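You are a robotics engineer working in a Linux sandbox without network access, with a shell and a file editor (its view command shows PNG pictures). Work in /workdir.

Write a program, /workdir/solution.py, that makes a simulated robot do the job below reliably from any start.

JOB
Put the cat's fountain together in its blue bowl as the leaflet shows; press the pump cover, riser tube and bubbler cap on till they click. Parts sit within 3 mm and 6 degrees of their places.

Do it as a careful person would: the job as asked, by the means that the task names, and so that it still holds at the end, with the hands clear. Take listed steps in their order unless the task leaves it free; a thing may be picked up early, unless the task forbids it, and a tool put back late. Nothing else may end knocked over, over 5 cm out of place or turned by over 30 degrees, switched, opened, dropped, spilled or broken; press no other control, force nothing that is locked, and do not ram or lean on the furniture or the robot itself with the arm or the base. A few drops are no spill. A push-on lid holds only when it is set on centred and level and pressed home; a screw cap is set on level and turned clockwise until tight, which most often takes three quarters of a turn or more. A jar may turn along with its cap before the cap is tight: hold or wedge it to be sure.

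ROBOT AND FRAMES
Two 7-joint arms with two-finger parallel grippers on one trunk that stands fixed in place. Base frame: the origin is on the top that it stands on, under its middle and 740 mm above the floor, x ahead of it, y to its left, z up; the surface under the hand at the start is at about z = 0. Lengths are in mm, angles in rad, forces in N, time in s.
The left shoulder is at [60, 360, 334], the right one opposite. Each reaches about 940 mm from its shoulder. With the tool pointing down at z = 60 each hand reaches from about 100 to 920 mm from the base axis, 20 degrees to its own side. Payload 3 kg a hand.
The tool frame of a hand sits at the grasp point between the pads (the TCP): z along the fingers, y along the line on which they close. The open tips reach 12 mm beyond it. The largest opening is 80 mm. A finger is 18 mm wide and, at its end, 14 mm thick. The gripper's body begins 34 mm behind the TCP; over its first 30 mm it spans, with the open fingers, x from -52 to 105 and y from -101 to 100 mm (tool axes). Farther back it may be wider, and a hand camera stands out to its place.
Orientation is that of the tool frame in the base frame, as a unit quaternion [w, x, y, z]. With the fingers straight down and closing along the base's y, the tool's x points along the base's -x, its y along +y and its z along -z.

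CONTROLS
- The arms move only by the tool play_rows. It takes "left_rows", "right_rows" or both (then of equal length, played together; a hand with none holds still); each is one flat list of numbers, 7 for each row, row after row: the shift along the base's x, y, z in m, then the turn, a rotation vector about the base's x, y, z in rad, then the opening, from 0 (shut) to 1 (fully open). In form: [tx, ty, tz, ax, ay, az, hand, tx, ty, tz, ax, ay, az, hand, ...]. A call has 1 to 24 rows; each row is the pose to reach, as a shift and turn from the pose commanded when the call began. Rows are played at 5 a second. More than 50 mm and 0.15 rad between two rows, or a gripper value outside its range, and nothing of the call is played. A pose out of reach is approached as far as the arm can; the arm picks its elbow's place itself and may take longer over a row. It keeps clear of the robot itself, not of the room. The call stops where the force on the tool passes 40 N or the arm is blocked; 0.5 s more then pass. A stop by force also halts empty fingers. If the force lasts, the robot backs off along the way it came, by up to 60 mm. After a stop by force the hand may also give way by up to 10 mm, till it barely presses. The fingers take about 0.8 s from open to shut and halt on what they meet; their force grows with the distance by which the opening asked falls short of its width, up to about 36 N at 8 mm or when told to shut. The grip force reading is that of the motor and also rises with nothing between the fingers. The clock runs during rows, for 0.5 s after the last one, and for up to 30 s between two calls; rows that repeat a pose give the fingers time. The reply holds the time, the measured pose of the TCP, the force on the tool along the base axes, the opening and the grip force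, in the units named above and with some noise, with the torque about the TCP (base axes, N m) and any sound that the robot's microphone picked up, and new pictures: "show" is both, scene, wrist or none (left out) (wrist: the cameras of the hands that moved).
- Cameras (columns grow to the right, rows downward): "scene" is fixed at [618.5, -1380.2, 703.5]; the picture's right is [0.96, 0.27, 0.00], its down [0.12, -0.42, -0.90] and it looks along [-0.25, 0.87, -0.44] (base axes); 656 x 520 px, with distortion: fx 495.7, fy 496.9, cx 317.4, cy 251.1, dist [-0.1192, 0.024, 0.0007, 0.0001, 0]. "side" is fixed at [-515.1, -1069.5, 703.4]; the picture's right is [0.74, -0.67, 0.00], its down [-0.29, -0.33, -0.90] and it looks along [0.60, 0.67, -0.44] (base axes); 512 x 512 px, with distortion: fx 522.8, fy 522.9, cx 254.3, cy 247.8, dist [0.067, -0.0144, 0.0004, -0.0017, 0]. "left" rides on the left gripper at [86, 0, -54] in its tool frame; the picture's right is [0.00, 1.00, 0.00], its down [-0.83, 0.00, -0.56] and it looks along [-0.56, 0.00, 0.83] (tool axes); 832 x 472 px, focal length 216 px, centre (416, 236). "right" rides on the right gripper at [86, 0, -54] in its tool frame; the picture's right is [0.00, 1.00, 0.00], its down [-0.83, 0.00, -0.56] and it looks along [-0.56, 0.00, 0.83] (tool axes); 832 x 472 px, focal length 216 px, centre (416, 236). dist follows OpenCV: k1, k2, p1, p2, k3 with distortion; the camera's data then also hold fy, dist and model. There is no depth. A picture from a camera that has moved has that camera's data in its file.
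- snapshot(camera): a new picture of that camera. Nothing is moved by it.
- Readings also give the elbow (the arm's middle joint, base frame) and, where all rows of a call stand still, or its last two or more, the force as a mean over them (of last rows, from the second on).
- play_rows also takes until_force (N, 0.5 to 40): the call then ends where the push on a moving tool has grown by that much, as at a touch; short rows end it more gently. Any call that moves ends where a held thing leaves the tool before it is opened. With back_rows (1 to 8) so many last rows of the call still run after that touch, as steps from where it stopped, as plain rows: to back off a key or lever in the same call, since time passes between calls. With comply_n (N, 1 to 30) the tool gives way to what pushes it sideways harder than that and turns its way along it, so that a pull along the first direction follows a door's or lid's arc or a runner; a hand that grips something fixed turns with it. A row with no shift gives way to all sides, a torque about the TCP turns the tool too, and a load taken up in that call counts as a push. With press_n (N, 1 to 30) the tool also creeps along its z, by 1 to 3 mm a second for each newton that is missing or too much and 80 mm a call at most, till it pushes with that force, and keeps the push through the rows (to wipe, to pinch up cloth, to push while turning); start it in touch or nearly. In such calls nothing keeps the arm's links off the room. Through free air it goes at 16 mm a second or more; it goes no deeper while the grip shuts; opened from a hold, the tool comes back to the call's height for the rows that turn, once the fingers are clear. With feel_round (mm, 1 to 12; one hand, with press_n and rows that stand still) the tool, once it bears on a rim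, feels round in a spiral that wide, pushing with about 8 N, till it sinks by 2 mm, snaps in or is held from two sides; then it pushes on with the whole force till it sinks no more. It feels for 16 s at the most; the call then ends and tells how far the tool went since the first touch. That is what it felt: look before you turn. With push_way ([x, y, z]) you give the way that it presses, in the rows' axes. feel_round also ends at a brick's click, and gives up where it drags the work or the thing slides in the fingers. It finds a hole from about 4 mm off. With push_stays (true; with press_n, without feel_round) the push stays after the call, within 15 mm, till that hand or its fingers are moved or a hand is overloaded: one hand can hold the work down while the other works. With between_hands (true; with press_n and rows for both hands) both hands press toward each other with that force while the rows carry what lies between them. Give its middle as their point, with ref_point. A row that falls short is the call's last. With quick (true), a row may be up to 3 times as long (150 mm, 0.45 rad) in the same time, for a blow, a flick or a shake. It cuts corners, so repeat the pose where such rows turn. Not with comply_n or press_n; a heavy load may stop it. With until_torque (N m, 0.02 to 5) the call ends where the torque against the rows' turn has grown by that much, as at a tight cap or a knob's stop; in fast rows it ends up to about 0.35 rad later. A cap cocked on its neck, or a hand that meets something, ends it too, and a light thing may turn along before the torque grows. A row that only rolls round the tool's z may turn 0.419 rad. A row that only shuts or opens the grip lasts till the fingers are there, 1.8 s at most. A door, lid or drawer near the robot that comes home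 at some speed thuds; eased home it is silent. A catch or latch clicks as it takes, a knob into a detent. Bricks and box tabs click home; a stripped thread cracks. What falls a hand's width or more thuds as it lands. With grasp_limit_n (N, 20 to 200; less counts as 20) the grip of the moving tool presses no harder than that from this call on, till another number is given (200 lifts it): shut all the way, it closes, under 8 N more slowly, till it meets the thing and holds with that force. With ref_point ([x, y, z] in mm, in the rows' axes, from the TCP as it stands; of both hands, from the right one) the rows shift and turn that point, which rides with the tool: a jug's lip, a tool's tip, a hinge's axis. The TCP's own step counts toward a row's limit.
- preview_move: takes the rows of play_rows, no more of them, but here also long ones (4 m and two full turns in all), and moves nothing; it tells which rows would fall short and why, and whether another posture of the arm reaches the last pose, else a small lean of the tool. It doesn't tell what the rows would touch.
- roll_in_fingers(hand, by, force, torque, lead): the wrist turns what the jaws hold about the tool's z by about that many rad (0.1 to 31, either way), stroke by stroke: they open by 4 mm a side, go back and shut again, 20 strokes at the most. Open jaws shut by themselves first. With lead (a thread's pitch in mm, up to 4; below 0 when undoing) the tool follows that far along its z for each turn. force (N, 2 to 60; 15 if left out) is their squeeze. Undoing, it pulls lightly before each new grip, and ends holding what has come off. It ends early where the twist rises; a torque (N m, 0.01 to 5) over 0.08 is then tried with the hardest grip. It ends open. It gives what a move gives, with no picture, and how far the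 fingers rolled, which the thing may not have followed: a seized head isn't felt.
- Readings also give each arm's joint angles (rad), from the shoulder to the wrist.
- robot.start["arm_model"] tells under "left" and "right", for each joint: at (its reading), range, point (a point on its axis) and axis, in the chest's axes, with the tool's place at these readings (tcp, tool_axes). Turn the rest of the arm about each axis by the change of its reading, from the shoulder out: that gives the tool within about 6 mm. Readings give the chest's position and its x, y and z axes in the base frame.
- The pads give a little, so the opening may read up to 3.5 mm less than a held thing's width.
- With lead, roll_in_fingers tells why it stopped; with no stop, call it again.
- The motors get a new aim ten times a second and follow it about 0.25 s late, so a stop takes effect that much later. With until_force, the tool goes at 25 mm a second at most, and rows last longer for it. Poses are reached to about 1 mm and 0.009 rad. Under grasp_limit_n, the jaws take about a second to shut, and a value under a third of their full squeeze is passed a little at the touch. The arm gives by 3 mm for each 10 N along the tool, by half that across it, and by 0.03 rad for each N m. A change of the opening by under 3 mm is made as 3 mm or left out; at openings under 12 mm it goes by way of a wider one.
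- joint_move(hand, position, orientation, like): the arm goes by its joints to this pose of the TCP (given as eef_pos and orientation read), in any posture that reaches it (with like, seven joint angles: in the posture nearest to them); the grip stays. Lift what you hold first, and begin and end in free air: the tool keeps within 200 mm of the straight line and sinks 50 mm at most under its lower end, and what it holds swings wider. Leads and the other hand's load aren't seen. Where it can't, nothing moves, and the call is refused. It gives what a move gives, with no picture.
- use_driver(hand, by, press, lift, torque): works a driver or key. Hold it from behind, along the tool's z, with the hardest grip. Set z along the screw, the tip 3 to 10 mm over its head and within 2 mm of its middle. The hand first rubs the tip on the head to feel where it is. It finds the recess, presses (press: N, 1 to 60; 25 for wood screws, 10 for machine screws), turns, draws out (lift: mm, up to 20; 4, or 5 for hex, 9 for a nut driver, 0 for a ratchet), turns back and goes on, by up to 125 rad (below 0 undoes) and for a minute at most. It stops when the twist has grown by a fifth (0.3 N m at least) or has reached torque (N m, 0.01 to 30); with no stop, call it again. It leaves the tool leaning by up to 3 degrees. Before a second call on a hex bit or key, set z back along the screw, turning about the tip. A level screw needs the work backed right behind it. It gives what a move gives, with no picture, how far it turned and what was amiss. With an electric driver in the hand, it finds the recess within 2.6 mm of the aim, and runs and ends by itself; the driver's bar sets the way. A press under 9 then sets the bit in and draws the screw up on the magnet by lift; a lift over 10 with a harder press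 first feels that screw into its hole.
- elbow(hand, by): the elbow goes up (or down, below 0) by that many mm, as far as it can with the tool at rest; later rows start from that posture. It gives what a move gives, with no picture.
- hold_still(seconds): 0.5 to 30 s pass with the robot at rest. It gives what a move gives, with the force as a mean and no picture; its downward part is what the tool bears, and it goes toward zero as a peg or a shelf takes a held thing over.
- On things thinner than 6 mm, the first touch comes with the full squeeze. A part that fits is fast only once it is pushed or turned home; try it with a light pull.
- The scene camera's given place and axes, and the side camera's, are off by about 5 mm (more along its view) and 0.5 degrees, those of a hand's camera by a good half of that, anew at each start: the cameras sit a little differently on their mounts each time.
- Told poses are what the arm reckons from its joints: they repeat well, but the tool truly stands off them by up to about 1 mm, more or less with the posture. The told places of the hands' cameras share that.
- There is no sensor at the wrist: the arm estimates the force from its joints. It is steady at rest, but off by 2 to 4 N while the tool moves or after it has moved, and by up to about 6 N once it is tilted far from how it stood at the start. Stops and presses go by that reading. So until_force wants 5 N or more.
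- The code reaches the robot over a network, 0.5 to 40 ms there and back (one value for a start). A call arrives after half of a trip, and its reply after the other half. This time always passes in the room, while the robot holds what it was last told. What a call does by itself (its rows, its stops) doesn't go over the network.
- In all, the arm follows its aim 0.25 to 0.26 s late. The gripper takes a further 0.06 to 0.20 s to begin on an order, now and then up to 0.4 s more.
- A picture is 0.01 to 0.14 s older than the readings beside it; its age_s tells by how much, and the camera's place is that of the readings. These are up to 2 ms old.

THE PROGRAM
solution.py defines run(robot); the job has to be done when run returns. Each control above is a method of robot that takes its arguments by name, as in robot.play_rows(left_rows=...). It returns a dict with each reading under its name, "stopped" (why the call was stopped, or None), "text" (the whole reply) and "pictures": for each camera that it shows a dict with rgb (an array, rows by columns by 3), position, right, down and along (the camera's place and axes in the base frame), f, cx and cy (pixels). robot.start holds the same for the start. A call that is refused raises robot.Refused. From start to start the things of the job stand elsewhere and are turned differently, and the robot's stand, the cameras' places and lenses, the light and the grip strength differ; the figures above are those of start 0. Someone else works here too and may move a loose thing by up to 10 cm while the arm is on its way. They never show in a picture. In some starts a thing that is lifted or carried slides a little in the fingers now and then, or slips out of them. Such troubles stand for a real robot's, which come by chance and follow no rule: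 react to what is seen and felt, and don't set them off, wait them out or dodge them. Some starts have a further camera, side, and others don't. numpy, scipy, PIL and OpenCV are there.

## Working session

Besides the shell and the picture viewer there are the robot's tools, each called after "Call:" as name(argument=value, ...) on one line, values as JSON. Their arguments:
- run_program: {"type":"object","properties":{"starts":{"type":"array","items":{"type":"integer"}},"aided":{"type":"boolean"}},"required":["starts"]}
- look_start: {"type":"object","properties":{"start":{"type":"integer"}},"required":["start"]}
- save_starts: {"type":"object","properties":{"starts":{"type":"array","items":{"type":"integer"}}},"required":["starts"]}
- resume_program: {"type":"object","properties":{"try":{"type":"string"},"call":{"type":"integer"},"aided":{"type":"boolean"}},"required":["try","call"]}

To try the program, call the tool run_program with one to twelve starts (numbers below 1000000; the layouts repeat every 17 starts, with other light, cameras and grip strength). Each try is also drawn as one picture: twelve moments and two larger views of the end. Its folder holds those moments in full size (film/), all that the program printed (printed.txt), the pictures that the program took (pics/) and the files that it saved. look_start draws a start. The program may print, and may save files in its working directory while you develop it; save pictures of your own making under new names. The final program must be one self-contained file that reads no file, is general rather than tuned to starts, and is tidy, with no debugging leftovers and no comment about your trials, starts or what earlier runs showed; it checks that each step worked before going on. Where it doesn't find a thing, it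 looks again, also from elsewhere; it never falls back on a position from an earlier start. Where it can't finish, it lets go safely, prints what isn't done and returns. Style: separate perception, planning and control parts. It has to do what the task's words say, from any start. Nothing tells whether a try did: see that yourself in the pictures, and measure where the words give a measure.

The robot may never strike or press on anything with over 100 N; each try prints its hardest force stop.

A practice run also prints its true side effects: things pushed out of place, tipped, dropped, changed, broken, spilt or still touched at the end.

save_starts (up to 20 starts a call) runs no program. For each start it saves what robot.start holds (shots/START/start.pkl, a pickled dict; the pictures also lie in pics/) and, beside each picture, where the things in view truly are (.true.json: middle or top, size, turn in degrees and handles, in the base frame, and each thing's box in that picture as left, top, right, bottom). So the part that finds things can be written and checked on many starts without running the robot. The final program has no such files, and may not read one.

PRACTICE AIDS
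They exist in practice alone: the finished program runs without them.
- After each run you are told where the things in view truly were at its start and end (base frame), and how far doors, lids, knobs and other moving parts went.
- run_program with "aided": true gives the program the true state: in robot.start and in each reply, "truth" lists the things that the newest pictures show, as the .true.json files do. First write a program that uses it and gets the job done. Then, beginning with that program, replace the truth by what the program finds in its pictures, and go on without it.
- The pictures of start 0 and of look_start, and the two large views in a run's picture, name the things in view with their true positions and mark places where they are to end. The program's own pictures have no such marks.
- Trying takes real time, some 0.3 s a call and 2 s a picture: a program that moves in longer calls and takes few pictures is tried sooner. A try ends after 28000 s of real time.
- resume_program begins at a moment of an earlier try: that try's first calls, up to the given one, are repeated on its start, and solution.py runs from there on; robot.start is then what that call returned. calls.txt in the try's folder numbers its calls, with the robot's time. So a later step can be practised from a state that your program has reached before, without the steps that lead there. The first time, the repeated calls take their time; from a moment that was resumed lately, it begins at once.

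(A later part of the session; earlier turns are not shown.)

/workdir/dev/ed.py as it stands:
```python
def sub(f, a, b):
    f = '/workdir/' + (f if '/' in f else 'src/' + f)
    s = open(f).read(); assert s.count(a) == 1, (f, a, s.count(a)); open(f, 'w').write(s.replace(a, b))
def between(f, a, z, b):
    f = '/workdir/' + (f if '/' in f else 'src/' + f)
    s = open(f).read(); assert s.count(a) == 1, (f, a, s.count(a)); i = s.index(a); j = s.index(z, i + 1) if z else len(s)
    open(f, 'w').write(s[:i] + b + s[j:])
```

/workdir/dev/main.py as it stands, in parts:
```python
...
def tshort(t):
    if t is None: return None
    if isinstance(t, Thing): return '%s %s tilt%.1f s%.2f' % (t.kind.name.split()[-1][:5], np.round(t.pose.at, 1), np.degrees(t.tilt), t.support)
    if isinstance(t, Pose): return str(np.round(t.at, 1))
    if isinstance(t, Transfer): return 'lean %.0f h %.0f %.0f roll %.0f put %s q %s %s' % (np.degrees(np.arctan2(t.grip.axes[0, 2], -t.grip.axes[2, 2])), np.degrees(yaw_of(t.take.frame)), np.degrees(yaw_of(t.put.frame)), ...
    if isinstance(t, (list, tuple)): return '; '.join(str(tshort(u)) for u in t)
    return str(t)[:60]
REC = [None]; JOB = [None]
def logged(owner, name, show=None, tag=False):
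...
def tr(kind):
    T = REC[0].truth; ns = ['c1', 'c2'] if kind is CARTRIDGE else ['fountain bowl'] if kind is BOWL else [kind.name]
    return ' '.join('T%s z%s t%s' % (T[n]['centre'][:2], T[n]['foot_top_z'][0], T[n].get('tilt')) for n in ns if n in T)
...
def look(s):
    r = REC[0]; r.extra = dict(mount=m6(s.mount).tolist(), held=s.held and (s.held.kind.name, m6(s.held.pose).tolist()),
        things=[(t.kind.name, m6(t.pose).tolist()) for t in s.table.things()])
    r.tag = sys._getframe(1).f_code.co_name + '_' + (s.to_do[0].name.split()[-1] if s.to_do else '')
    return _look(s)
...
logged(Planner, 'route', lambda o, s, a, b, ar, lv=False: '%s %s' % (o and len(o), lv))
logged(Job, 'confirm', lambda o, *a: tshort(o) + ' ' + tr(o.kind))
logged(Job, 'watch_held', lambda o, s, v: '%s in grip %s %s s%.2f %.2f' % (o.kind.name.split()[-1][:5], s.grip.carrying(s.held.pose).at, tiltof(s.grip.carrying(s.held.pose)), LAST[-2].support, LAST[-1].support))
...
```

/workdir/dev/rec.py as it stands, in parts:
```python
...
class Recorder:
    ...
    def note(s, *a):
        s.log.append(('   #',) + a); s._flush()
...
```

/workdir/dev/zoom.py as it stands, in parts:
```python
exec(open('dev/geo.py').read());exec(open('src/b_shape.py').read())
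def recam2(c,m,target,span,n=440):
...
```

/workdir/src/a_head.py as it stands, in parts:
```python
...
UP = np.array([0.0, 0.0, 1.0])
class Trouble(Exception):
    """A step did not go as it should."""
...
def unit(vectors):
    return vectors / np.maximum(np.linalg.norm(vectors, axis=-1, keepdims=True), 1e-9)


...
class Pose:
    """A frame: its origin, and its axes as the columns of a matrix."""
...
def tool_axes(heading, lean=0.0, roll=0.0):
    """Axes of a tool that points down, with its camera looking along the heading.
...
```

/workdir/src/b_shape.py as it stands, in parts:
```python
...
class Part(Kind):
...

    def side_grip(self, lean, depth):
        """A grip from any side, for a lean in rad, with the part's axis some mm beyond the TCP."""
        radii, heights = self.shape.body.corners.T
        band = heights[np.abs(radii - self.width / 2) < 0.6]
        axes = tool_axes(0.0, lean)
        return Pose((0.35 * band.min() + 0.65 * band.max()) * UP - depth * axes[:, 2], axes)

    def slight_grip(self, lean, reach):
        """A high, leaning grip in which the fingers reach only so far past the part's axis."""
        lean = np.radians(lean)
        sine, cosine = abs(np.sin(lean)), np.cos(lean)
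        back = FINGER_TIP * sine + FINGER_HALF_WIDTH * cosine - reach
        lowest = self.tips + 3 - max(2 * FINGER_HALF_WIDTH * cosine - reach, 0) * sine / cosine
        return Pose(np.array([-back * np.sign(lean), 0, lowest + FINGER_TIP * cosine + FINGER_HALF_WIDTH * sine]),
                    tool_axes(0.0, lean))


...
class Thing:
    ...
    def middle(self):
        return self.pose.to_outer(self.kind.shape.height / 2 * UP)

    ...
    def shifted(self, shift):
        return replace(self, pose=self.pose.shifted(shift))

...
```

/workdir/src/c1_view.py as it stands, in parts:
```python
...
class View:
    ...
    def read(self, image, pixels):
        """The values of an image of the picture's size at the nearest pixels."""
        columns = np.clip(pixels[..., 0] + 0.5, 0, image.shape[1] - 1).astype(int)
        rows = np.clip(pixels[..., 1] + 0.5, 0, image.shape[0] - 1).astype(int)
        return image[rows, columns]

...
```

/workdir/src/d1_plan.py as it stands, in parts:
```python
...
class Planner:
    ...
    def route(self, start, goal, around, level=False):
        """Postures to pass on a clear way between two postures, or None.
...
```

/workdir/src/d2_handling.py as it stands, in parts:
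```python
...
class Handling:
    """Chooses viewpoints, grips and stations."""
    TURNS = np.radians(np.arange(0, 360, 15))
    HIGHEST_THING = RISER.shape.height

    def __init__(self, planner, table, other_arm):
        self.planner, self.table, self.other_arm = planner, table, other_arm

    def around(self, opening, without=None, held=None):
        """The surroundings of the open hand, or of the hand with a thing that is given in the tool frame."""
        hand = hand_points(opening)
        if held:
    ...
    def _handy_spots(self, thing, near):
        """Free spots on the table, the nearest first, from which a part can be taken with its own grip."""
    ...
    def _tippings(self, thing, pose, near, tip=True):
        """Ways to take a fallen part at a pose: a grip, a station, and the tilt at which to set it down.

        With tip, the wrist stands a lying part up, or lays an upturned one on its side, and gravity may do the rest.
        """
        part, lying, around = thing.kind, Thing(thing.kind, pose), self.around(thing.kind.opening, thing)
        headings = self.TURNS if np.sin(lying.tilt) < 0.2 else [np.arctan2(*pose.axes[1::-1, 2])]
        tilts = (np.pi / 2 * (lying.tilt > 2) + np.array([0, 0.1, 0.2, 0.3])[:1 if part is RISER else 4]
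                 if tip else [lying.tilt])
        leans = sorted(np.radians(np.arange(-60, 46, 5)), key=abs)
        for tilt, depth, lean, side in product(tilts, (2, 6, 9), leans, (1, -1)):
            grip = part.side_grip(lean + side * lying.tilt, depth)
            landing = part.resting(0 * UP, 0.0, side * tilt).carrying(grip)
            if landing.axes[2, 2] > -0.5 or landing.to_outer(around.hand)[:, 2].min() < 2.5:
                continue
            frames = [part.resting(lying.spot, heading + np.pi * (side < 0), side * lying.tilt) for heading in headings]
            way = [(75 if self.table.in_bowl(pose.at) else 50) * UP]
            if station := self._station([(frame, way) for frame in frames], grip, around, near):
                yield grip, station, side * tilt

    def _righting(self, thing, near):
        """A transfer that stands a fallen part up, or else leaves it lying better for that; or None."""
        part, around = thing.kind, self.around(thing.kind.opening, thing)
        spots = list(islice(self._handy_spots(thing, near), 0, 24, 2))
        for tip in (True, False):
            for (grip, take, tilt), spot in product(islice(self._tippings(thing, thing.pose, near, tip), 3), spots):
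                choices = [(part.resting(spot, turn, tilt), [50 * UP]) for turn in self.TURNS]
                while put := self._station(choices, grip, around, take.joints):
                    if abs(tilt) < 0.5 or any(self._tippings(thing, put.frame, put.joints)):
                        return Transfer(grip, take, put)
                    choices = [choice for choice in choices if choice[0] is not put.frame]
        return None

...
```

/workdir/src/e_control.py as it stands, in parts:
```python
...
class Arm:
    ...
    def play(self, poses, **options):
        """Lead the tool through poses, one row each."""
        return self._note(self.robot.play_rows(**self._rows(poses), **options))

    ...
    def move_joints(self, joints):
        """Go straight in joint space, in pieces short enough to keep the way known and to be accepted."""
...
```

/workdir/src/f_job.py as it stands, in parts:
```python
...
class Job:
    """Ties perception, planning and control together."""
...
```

```bash
cd /workdir; python3 - <<'E'
exec(open('dev/ed.py').read())
between('b_shape.py','    def side_grip','    def slight_grip','''    def side_grip(self, lean, share, depth):
        """A grip from any side, for a lean in rad: some share up the part's wall, with its axis beyond the TCP."""
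        radii, heights = self.shape.body.corners.T
        wall, axes = heights[np.abs(radii - self.width / 2) < 0.6], tool_axes(0.0, lean)
        return Pose((wall.min() + share * np.ptp(wall)) * UP - depth * axes[:, 2], axes)

''')
sub('d2_handling.py','''        for tilt, depth, lean, side in product(tilts, (2, 6, 9), leans, (1, -1)):
            grip = part.side_grip(lean + side * lying.tilt, depth)
''','''        for tilt, hold, lean, side in product(tilts, self.SIDE_HOLDS, leans, (1, -1)):
            grip = part.side_grip(lean + side * lying.tilt, *hold)
''')
sub('d2_handling.py','''    HIGHEST_THING =''','''    SIDE_HOLDS = [(0.65, 2), (0.65, 6), (0.35, 6), (0.65, 9), (0.1, 9)]
    HIGHEST_THING =''')
between('d2_handling.py','''        spots = list(islice(self._handy_spots(thing, near), 0, 24, 2))''','''                choices = [(part.resting''','''        for tip in (True, False):
            ways = list(islice(self._tippings(thing, thing.pose, near, tip), 3))
            spots = islice(self._handy_spots(thing, near), 0, 24 if ways else 0, 2)
            for spot, (grip, take, tilt) in ((spot, way) for spot in spots for way in ways):
''')
E
cat > dev/drop.py <<'E'

# ---- development only: let parts fall on purpose, to practise the recovery ----
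DROPPED = []; DICE = np.random.default_rng(int(time.time() * 1000) % 100000)
_carry = Job.carry
def carry(s, station):
    n = len(s.table.fitted)
    if station is not s.haven and n not in DROPPED and DICE.random() < SHARE.get(s.held.kind.name.split()[-1], 0.6):
        DROPPED.append(n)
        around = replace(s.handling.around(s.held.kind.width, held=s.held), travel_gap=12.0)
        way = s.planner.route(s.arm.joints, station.joints, around, True)
        if way:
            way = [s.arm.joints] + way; u = DICE.uniform(*ALONG) * (len(way) - 1); k = int(u)
            for q in way[1:k + 1] + [way[k] + (u - k) * (way[k + 1] - way[k])]: s.arm.move_joints(q)
            p = s.arm.pose; d = unit((station.frame.at - p.at) * (1, 1, 0))
            s.arm.opening = s.held.kind.width + 8
            s.arm.play([p.shifted(d * 8 * i + UP * i) for i in (1, 2, 3)])
            print('DROP', s.held.kind.name, p.at.round()); REC[0].note('DROP', s.held.kind.name, p.at.round())
            raise Trouble('dropped')
    return _carry(s, station)
Job.carry = carry
SHARE = {'holder': 0.3, 'disc': 0.3}; ALONG = (0.1, 0.7)
E
python3 - <<'E'
exec(open('/workdir/dev/ed.py').read())
sub('dev/main.py',"logged(Job, 'confirm'","logged(Job, 'examine', lambda o, s, k, p: '%s -> %s %s | %s' % (p.round(), tshort(o), o.middle.round(), tr(k)))\nlogged(Job, 'confirm'")
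sub('dev/main.py',"    r.tag = sys._getframe(1)","    r.tag = sys._getframe(1 + 2 * (sys._getframe(1).f_code.co_name == 'look_from' and sys._getframe(2).f_code.co_name == 'view_of'))")
E
(timeout 500 python3 dev/p7.py 1 22 > /tmp/a1 2>&1 & timeout 500 python3 dev/p7.py 2 22 > /tmp/a2 2>&1; wait); cat /tmp/a1 /tmp/a2 | grep -e cup -e FAIL -e Error -e cap; python3 build.py dev/rec.py dev/main.py dev/drop.py
```

```text
0 spout cup [ 317. -100.] R357 t54 [0>-54 t0 d25] OK 2s
9 bubbler cap [ 328. -621.] R374 t90 [35>-44 t11 d25] OK 2s
7 spout cup [ 261. -225.] R234 t180 [25>-59 t96 d25] [20>-59 t17 d25] OK 9s
16 spout cup [ 201. -134.] R258 t180 [25>-59 t96 d25] [-55>41 t0 d25] OK 5s
13 spout cup [ 193. -223.] R182 t180 [30>-54 t96 d45] [40>-56 t0 d25] OK 44s
7 spout cup [ 129. -254.] R118 t54 room None FAIL 2s
1 pump motor [ 170. -361.] R104 t90 room None FAIL 2s
2 bubbler cap [ 247. -569.] R281 t180 [-55>35 t90 d24] [-40>33 t17 d25] OK 3s
1 pump motor [ 199. -337.] R135 t90 room None FAIL 2s
10 spout cup [ 226. -231.] R202 t180 [25>-59 t96 d25] [20>-59 t17 d24] OK 8s
14 spout cup [213. -79.] R312 t180 [25>-59 t96 d25] [40>-56 t0 d25] OK 5s
1 spout cup [ 233. -185.] R237 t180 [25>-59 t96 d25] [20>-59 t17 d25] OK 3s
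0 spout cup [ 214. -172.] R234 t54 [0>-54 t0 d25] OK 1s
8 impeller [ 177. -489.] R175 t75 room None FAIL 1s
16 impeller [ 176. -343.] R111 t180 room None FAIL 5s
10 pump motor [ 214. -296.] R159 t90 room [ 43. -12.] room None FAIL 22s
```

Call:
run_program(starts=[2,7,8,10,13,0], aided=true)

```text
start 2: the program ran to its end; ended at 447 s after 302 calls; force stops 0; side effects: none; picture: runs/024_start2/film.png
truly, at the start (base frame, mm): fountain bowl middle [315.0, -393.0, 30.0], turned -88.0 degrees; pump motor middle [181.0, -273.0, 11.0], turned -121.0 degrees; impeller middle [155.0, -458.0, 18.0], turned -99.0 degrees; foam sleeve middle [184.0, -546.0, 13.0], turned -89.0 degrees; filter holder middle [375.0, -610.0, 11.0], turned -65.0 degrees; charcoal cartridge middle [134.0, -624.0, 8.0], turned -85.0 degrees; charcoal cartridge middle [216.0, -806.0, 8.0], turned -73.0 degrees; drinking disc middle [396.0, -162.0, 11.0], turned -95.0 degrees; spout cup middle [254.0, -111.0, 14.0], turned -111.0 degrees; pump cover middle [250.0, -196.0, 15.0], turned -86.0 degrees; riser tube middle [232.0, -709.0, 35.0], turned -71.0 degrees; bubbler cap middle [186.0, -713.0, 8.0], turned -102.0 degrees; yellow t-shirt middle [416.0, 211.0, 2.0], its own corners (two of the hem, then the upper outer ends) [[166.0, 348.0, 2.0], [207.0, 17.0, 2.0], [561.0, -26.0, 3.0], [499.0, 475.0, 3.0]], the middle of its top edge [617.0, 235.0, 2.0], 100% lying open; impeller stand middle [155.0, -458.0, 6.0], turned -99.0 degrees; white clothespin middle [235.0, -35.0, 8.0], turned 14.0 degrees
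truly, at the end (base frame, mm): fountain bowl middle [315.0, -394.0, 30.0], turned -88.0 degrees; pump motor middle [315.0, -393.0, 17.0], turned 121.0 degrees; impeller middle [315.0, -393.0, 25.0], turned 71.0 degrees; foam sleeve middle [308.0, -512.0, 13.0], turned -121.0 degrees; filter holder middle [375.0, -610.0, 11.0], turned -65.0 degrees; charcoal cartridge middle [134.0, -624.0, 8.0], turned -85.0 degrees; charcoal cartridge middle [216.0, -806.0, 8.0], turned -73.0 degrees; drinking disc middle [396.0, -162.0, 11.0], turned -95.0 degrees; spout cup middle [254.0, -111.0, 14.0], turned -111.0 degrees; pump cover middle [315.0, -393.0, 39.0], turned 75.0 degrees; riser tube middle [232.0, -709.0, 35.0], turned -71.0 degrees; bubbler cap middle [186.0, -713.0, 8.0], turned -102.0 degrees; yellow t-shirt middle [416.0, 211.0, 2.0], its own corners (two of the hem, then the upper outer ends) [[166.0, 348.0, 2.0], [207.0, 17.0, 2.0], [561.0, -26.0, 3.0], [499.0, 475.0, 3.0]], the middle of its top edge [617.0, 235.0, 2.0], 100% lying open; folded blue t-shirt middle [448.0, 622.0, 31.0], turned -89.0 degrees; impeller stand middle [156.0, -458.0, 6.0], turned -99.0 degrees; folded green t-shirt middle [446.0, 625.0, 10.0], turned -91.0 degrees
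DROP pump motor [ 247. -274.   78.]
pump motor: dropped
DROP pump cover [ 276. -216.   63.]
pump cover: dropped
foam sleeve: it slipped out of the fingers
foam sleeve: it slipped out of the fingers
foam sleeve: it slipped out of the fingers
foam sleeve: it slipped out of the fingers
foam sleeve: it slipped out of the fingers
foam sleeve: it slipped out of the fingers
DROP foam sleeve [ 319. -522.   99.]
foam sleeve: dropped
Not done: foam sleeve, riser tube, filter holder, charcoal cartridge, charcoal cartridge, drinking disc, spout cup, bubbler cap
real 472 s, robot 447 s

start 7: the program ran to its end; ended at 935 s after 660 calls; force stops 0; side effects: none; picture: runs/024_start7/film.png
truly, at the start (base frame, mm): fountain bowl middle [310.0, -350.0, 30.0], turned -90.0 degrees; pump motor middle [148.0, -236.0, 11.0], turned -108.0 degrees; impeller middle [172.0, -438.0, 18.0], turned -122.0 degrees; foam sleeve middle [218.0, -574.0, 13.0], turned -89.0 degrees; filter holder middle [375.0, -560.0, 11.0], turned -65.0 degrees; charcoal cartridge middle [141.0, -525.0, 8.0], turned -83.0 degrees; charcoal cartridge middle [123.0, -706.0, 8.0], turned -99.0 degrees; drinking disc middle [366.0, -132.0, 11.0], turned -90.0 degrees; spout cup middle [100.0, -112.0, 14.0], turned -55.0 degrees; pump cover middle [215.0, -175.0, 15.0], turned -100.0 degrees; riser tube middle [240.0, -703.0, 35.0], turned -64.0 degrees; bubbler cap middle [384.0, -754.0, 8.0], turned -74.0 degrees; fountain leaflet middle [604.0, -400.0, 133.0], turned -90.0 degrees; yellow t-shirt middle [416.0, 261.0, 2.0], its own corners (two of the hem, then the upper outer ends) [[166.0, 398.0, 2.0], [207.0, 67.0, 2.0], [561.0, 24.0, 3.0], [499.0, 525.0, 3.0]], the middle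 of its top edge [617.0, 285.0, 2.0], 100% lying open
truly, at the end (base frame, mm): fountain bowl middle [310.0, -350.0, 30.0], turned -90.0 degrees; pump motor middle [310.0, -350.0, 17.0], turned -119.0 degrees; foam sleeve middle [324.0, -383.0, 36.0], turned 112.0 degrees; filter holder middle [375.0, -560.0, 11.0], turned -65.0 degrees; charcoal cartridge middle [141.0, -525.0, 8.0], turned -83.0 degrees; charcoal cartridge middle [123.0, -706.0, 8.0], turned -99.0 degrees; drinking disc middle [366.0, -132.0, 11.0], turned -90.0 degrees; spout cup middle [100.0, -112.0, 14.0], turned -55.0 degrees; pump cover middle [310.0, -350.0, 39.0], turned -175.0 degrees; riser tube middle [251.0, -735.0, 9.0], turned 17.0 degrees; bubbler cap middle [384.0, -754.0, 8.0], turned -74.0 degrees; yellow t-shirt middle [416.0, 261.0, 2.0], its own corners (two of the hem, then the upper outer ends) [[166.0, 398.0, 2.0], [207.0, 67.0, 2.0], [561.0, 24.0, 3.0], [499.0, 525.0, 3.0]], the middle of its top edge [617.0, 285.0, 2.0], 100% lying open; impeller stand middle [173.0, -439.0, 6.0], turned -122.0 degrees; fountain leaflet middle [604.0, -400.0, 133.0], turned -90.0 degrees; white clothespin middle [235.0, 15.0, 8.0], turned 14.0 degrees; folded blue t-shirt middle [448.0, 672.0, 31.0], turned -89.0 degrees
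impeller: the arm finds no way
foam sleeve: it slipped out of the fingers
DROP foam sleeve [ 342. -431.  114.]
foam sleeve: dropped
foam sleeve: it is not to be seen
foam sleeve: it is not to be seen
foam sleeve: it is not to be seen
foam sleeve: it is not to be seen
foam sleeve: it is not to be seen
Not done: foam sleeve, riser tube, filter holder, charcoal cartridge, charcoal cartridge, drinking disc, spout cup, bubbler cap
real 940 s, robot 935 s

start 8: the program ran to its end; ended at 352 s after 246 calls; force stops 0; side effects: none; picture: runs/024_start8/film.png
truly, at the start (base frame, mm): fountain bowl middle [310.0, -450.0, 30.0], turned -90.0 degrees; pump motor middle [192.0, -302.0, 11.0], turned -80.0 degrees; impeller middle [157.0, -527.0, 18.0], turned -101.0 degrees; foam sleeve middle [170.0, -605.0, 13.0], turned -74.0 degrees; filter holder middle [375.0, -660.0, 11.0], turned -65.0 degrees; charcoal cartridge middle [158.0, -754.0, 8.0], turned -113.0 degrees; charcoal cartridge middle [154.0, -688.0, 8.0], turned -93.0 degrees; drinking disc middle [381.0, -233.0, 11.0], turned -88.0 degrees; spout cup middle [106.0, -207.0, 14.0], turned -96.0 degrees; pump cover middle [251.0, -292.0, 15.0], turned -63.0 degrees; riser tube middle [234.0, -746.0, 35.0], turned -58.0 degrees; bubbler cap middle [283.0, -852.0, 8.0], turned -98.0 degrees; impeller stand middle [157.0, -527.0, 6.0], turned -101.0 degrees
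truly, at the end (base frame, mm): fountain bowl middle [310.0, -450.0, 30.0], turned -90.0 degrees; pump motor middle [310.0, -450.0, 17.0], turned 119.0 degrees; impeller middle [263.0, -492.0, 14.0], turned -115.0 degrees; foam sleeve middle [170.0, -605.0, 13.0], turned -74.0 degrees; filter holder middle [375.0, -660.0, 11.0], turned -65.0 degrees; charcoal cartridge middle [158.0, -754.0, 8.0], turned -113.0 degrees; charcoal cartridge middle [154.0, -688.0, 8.0], turned -93.0 degrees; drinking disc middle [381.0, -233.0, 11.0], turned -88.0 degrees; spout cup middle [106.0, -207.0, 14.0], turned -96.0 degrees; pump cover middle [251.0, -292.0, 15.0], turned -63.0 degrees; riser tube middle [234.0, -746.0, 35.0], turned -58.0 degrees; bubbler cap middle [283.0, -852.0, 8.0], turned -98.0 degrees; yellow t-shirt middle [416.0, 161.0, 2.0], its own corners (two of the hem, then the upper outer ends) [[166.0, 298.0, 2.0], [207.0, -33.0, 2.0], [561.0, -76.0, 3.0], [499.0, 425.0, 3.0]], the middle of its top edge [617.0, 185.0, 2.0], 100% lying open; impeller stand middle [157.0, -527.0, 6.0], turned -101.0 degrees; fountain leaflet middle [604.0, -500.0, 133.0], turned -90.0 degrees; folded blue t-shirt middle [448.0, 572.0, 31.0], turned -89.0 degrees
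DROP pump motor [ 238. -247.   68.]
pump motor: dropped
DROP impeller [ 296. -522.  122.]
impeller: dropped
impeller: no posture of the arm suits
impeller: no posture of the arm suits
impeller: no posture of the arm suits
impeller: it is not where it was seen
impeller: no posture of the arm suits
impeller: it is not where it was seen
Not done: impeller, pump cover, foam sleeve, riser tube, filter holder, charcoal cartridge, charcoal cartridge, drinking disc, spout cup, bubbler cap
real 354 s, robot 352 s

start 10: the program ran to its end; ended at 891 s after 575 calls; force stops 0; side effects: none; picture: runs/024_start10/film.png
truly, at the start (base frame, mm): fountain bowl middle [355.0, -347.0, 30.0], turned -92.0 degrees; pump motor middle [135.0, -254.0, 11.0], turned -117.0 degrees; impeller middle [164.0, -478.0, 18.0], turned -110.0 degrees; foam sleeve middle [202.0, -559.0, 13.0], turned -99.0 degrees; filter holder middle [375.0, -560.0, 11.0], turned -65.0 degrees; charcoal cartridge middle [179.0, -629.0, 8.0], turned -100.0 degrees; charcoal cartridge middle [232.0, -727.0, 8.0], turned -112.0 degrees; drinking disc middle [396.0, -141.0, 11.0], turned -86.0 degrees; spout cup middle [152.0, -129.0, 14.0], turned -119.0 degrees; pump cover middle [239.0, -181.0, 15.0], turned -102.0 degrees; riser tube middle [339.0, -744.0, 35.0], turned -76.0 degrees; bubbler cap middle [349.0, -796.0, 8.0], turned -95.0 degrees; white clothespin middle [235.0, 15.0, 8.0], turned 14.0 degrees; yellow t-shirt middle [416.0, 261.0, 2.0], its own corners (two of the hem, then the upper outer ends) [[166.0, 398.0, 2.0], [207.0, 67.0, 2.0], [561.0, 24.0, 3.0], [499.0, 525.0, 3.0]], the middle of its top edge [617.0, 285.0, 2.0], 100% lying open; impeller stand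 middle [164.0, -478.0, 6.0], turned -110.0 degrees
truly, at the end (base frame, mm): fountain bowl middle [355.0, -347.0, 30.0], turned -92.0 degrees; pump motor middle [269.0, -232.0, 16.0], turned -147.0 degrees; impeller middle [164.0, -478.0, 18.0], turned -110.0 degrees; foam sleeve middle [202.0, -559.0, 13.0], turned -99.0 degrees; filter holder middle [375.0, -560.0, 11.0], turned -65.0 degrees; charcoal cartridge middle [179.0, -629.0, 8.0], turned -100.0 degrees; charcoal cartridge middle [232.0, -727.0, 8.0], turned -112.0 degrees; drinking disc middle [396.0, -141.0, 11.0], turned -86.0 degrees; pump cover middle [272.0, -142.0, 16.0], turned 0.0 degrees; riser tube middle [339.0, -744.0, 35.0], turned -76.0 degrees; bubbler cap middle [349.0, -796.0, 8.0], turned -95.0 degrees; yellow t-shirt middle [416.0, 261.0, 2.0], its own corners (two of the hem, then the upper outer ends) [[166.0, 398.0, 2.0], [207.0, 67.0, 2.0], [561.0, 24.0, 3.0], [499.0, 525.0, 3.0]], the middle of its top edge [617.0, 285.0, 2.0], 100% lying open; impeller stand middle [164.0, -478.0, 6.0], turned -110.0 degrees; white clothespin middle [235.0, 15.0, 8.0], turned 14.0 degrees; fountain leaflet middle [604.0, -388.0, 133.0], turned -90.0 degrees; folded blue t-shirt middle [448.0, 672.0, 31.0], turned -89.0 degrees
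DROP pump motor [ 238. -210.   63.]
pump motor: dropped
pump motor: it is not where it was seen
pump motor: it is not where it was seen
pump motor: it is not to be seen
pump motor: it is not to be seen
pump motor: it is not to be seen
pump motor: it is not to be seen
Not done: pump motor, impeller, pump cover, foam sleeve, riser tube, filter holder, charcoal cartridge, charcoal cartridge, drinking disc, spout cup, bubbler cap
real 858 s, robot 891 s

start 13: the program ran to its end; ended at 950 s after 664 calls; force stops 0; side effects: none; picture: runs/024_start13/film.png
truly, at the start (base frame, mm): fountain bowl middle [314.0, -348.0, 30.0], turned -89.0 degrees; pump motor middle [143.0, -249.0, 11.0], turned -121.0 degrees; impeller middle [221.0, -487.0, 18.0], turned -81.0 degrees; foam sleeve middle [225.0, -563.0, 13.0], turned -90.0 degrees; filter holder middle [375.0, -560.0, 11.0], turned -65.0 degrees; charcoal cartridge middle [146.0, -512.0, 8.0], turned -84.0 degrees; charcoal cartridge middle [183.0, -635.0, 8.0], turned -106.0 degrees; drinking disc middle [392.0, -137.0, 11.0], turned -100.0 degrees; spout cup middle [114.0, -116.0, 14.0], turned -102.0 degrees; pump cover middle [226.0, -116.0, 15.0], turned -88.0 degrees; riser tube middle [188.0, -726.0, 35.0], turned -110.0 degrees; bubbler cap middle [281.0, -782.0, 8.0], turned -96.0 degrees; white clothespin middle [235.0, 15.0, 8.0], turned 14.0 degrees; yellow t-shirt middle [416.0, 261.0, 2.0], its own corners (two of the hem, then the upper outer ends) [[166.0, 398.0, 2.0], [207.0, 67.0, 2.0], [561.0, 24.0, 3.0], [499.0, 525.0, 3.0]], the middle of its top edge [617.0, 285.0, 2.0], 100% lying open; fountain leaflet middle [604.0, -400.0, 133.0], turned -90.0 degrees
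truly, at the end (base frame, mm): fountain bowl middle [314.0, -348.0, 30.0], turned -89.0 degrees; foam sleeve middle [314.0, -347.0, 19.0], turned -15.0 degrees; filter holder middle [375.0, -560.0, 11.0], turned -65.0 degrees; charcoal cartridge middle [146.0, -512.0, 8.0], turned -84.0 degrees; charcoal cartridge middle [183.0, -635.0, 8.0], turned -106.0 degrees; drinking disc middle [392.0, -137.0, 11.0], turned -100.0 degrees; spout cup middle [114.0, -116.0, 14.0], turned -102.0 degrees; pump cover middle [315.0, -348.0, 39.0], turned -163.0 degrees; riser tube middle [441.0, -582.0, 12.0], turned 78.0 degrees; bubbler cap middle [281.0, -782.0, 8.0], turned -96.0 degrees; yellow t-shirt middle [416.0, 261.0, 2.0], its own corners (two of the hem, then the upper outer ends) [[166.0, 398.0, 2.0], [207.0, 67.0, 2.0], [561.0, 24.0, 3.0], [499.0, 525.0, 3.0]], the middle of its top edge [617.0, 285.0, 2.0], 100% lying open; impeller stand middle [221.0, -487.0, 6.0], turned -81.0 degrees; fountain leaflet middle [604.0, -400.0, 133.0], turned -90.0 degrees; white clothespin middle [235.0, 15.0, 8.0], turned 14.0 degrees; folded blue t-shirt middle [448.0, 672.0, 31.0], turned -89.0 degrees; folded green t-shirt middle [446.0, 675.0, 10.0], turned -91.0 degrees
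foam sleeve: the fingers missed it
DROP riser tube [ 368. -604.  120.]
riser tube: dropped
riser tube: it is not to be seen
riser tube: it is not to be seen
riser tube: it is not to be seen
riser tube: it is not to be seen
riser tube: it is not to be seen
riser tube: it is not where it was seen
Not done: riser tube, filter holder, charcoal cartridge, charcoal cartridge, drinking disc, spout cup, bubbler cap
real 943 s, robot 950 s

start 0: the program ran to its end; ended at 290 s after 203 calls; force stops 0; side effects: none; picture: runs/024_start0/film.png
truly, at the start (base frame, mm): fountain bowl middle [295.0, -346.0, 30.0], turned -91.0 degrees; pump motor middle [240.0, -209.0, 11.0], turned -78.0 degrees; impeller middle [137.0, -472.0, 18.0], turned -126.0 degrees; foam sleeve middle [225.0, -563.0, 13.0], turned -90.0 degrees; filter holder middle [375.0, -560.0, 11.0], turned -65.0 degrees; charcoal cartridge middle [109.0, -635.0, 8.0], turned -129.0 degrees; charcoal cartridge middle [209.0, -671.0, 8.0], turned -80.0 degrees; drinking disc middle [393.0, -149.0, 11.0], turned -91.0 degrees; spout cup middle [235.0, -74.0, 14.0], turned -115.0 degrees; pump cover middle [119.0, -163.0, 15.0], turned -65.0 degrees; riser tube middle [167.0, -575.0, 35.0], turned -64.0 degrees; bubbler cap middle [191.0, -785.0, 8.0], turned -108.0 degrees; fountain leaflet middle [605.0, -379.0, 133.0], turned -90.0 degrees; white clothespin middle [235.0, 15.0, 8.0], turned 14.0 degrees; yellow t-shirt middle [416.0, 261.0, 2.0], its own corners (two of the hem, then the upper outer ends) [[166.0, 398.0, 2.0], [207.0, 67.0, 2.0], [561.0, 24.0, 3.0], [499.0, 525.0, 3.0]], the middle of its top edge [617.0, 285.0, 2.0], 100% lying open
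truly, at the end (base frame, mm): fountain bowl middle [295.0, -346.0, 30.0], turned -91.0 degrees; pump motor middle [294.0, -345.0, 17.0], turned 29.0 degrees; impeller middle [294.0, -345.0, 25.0], turned 46.0 degrees; foam sleeve middle [225.0, -563.0, 13.0], turned -90.0 degrees; filter holder middle [375.0, -560.0, 11.0], turned -65.0 degrees; charcoal cartridge middle [109.0, -635.0, 8.0], turned -129.0 degrees; charcoal cartridge middle [209.0, -671.0, 8.0], turned -80.0 degrees; drinking disc middle [393.0, -149.0, 11.0], turned -91.0 degrees; pump cover middle [160.0, -180.0, 14.0], turned -138.0 degrees; riser tube middle [167.0, -575.0, 35.0], turned -64.0 degrees; bubbler cap middle [191.0, -785.0, 8.0], turned -108.0 degrees; yellow t-shirt middle [416.0, 261.0, 2.0], its own corners (two of the hem, then the upper outer ends) [[166.0, 398.0, 2.0], [207.0, 67.0, 2.0], [561.0, 24.0, 3.0], [499.0, 525.0, 3.0]], the middle of its top edge [617.0, 285.0, 2.0], 100% lying open; impeller stand middle [137.0, -472.0, 6.0], turned -126.0 degrees; white clothespin middle [235.0, 15.0, 8.0], turned 14.0 degrees; fountain leaflet middle [605.0, -379.0, 133.0], turned -90.0 degrees; folded blue t-shirt middle [448.0, 672.0, 31.0], turned -89.0 degrees
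DROP pump motor [ 233. -214.   87.]
pump motor: dropped
DROP pump cover [ 166. -160.   68.]
pump cover: dropped
pump cover: no posture of the arm suits
pump cover: no posture of the arm suits
pump cover: no posture of the arm suits
pump cover: no posture of the arm suits
pump cover: no posture of the arm suits
pump cover: no posture of the arm suits
Not done: pump cover, foam sleeve, riser tube, filter holder, charcoal cartridge, charcoal cartridge, drinking disc, spout cup, bubbler cap
real 303 s, robot 290 s
```

```bash
cd /workdir && ls && wc -l src/*.py dev/*.py
```

```text
build.py
dev
kin.py
kin2.py
old
pics
runs
shots
solution.py
src
start0
tools_truth.py
   116 src/a_head.py
   289 src/b_shape.py
   114 src/c1_view.py
   133 src/c2_fit.py
   138 src/c3_survey.py
   302 src/d1_plan.py
   284 src/d2_handling.py
   121 src/e_control.py
   406 src/f_job.py
     9 dev/b1.py
    22 dev/c1.py
    24 dev/core.py
    14 dev/core0.py
     6 dev/d1.py
     7 dev/d2.py
    11 dev/d3.py
    21 dev/drop.py
    21 dev/e1.py
    19 dev/e2.py
    33 dev/e3.py
    27 dev/e4.py
    36 dev/e5.py
     7 dev/ed.py
   155 dev/explib.py
    16 dev/f1.py
    31 dev/fit2.py
    57 dev/fitall.py
    28 dev/fitguard.py
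    20 dev/fitguard2.py
    18 dev/g10.py
    17 dev/g11.py
     9 dev/g12.py
    14 dev/g13.py
     8 dev/g4.py
    11 dev/g5.py
    10 dev/g6.py
    12 dev/g7.py
    12 dev/g8.py
    23 dev/g9.py
    44 dev/geo.py
    36 dev/geo1.py
    30 dev/geo2.py
    23 dev/geo3.py
    13 dev/h1.py
    10 dev/i1.py
    23 dev/i2.py
    23 dev/jm.py
    26 dev/jm2.py
    12 dev/lay.py
    64 dev/main.py
    34 dev/p1.py
    22 dev/p2.py
    23 dev/p3.py
    11 dev/p4.py
    14 dev/p5.py
    12 dev/p6.py
    27 dev/p7.py
    11 dev/q1.py
    13 dev/q2.py
    16 dev/q3.py
    51 dev/rec.py
     7 dev/sv.py
    10 dev/t1.py
    10 dev/t2.py
    15 dev/t3.py
     6 dev/t4.py
     9 dev/t5.py
    11 dev/t6.py
    10 dev/t7.py
    29 dev/vis.py
   109 dev/x1.py
    15 dev/x2.py
    26 dev/x3.py
     8 dev/z1.py
    10 dev/z2.py
    20 dev/zoom.py
  3434 total
```

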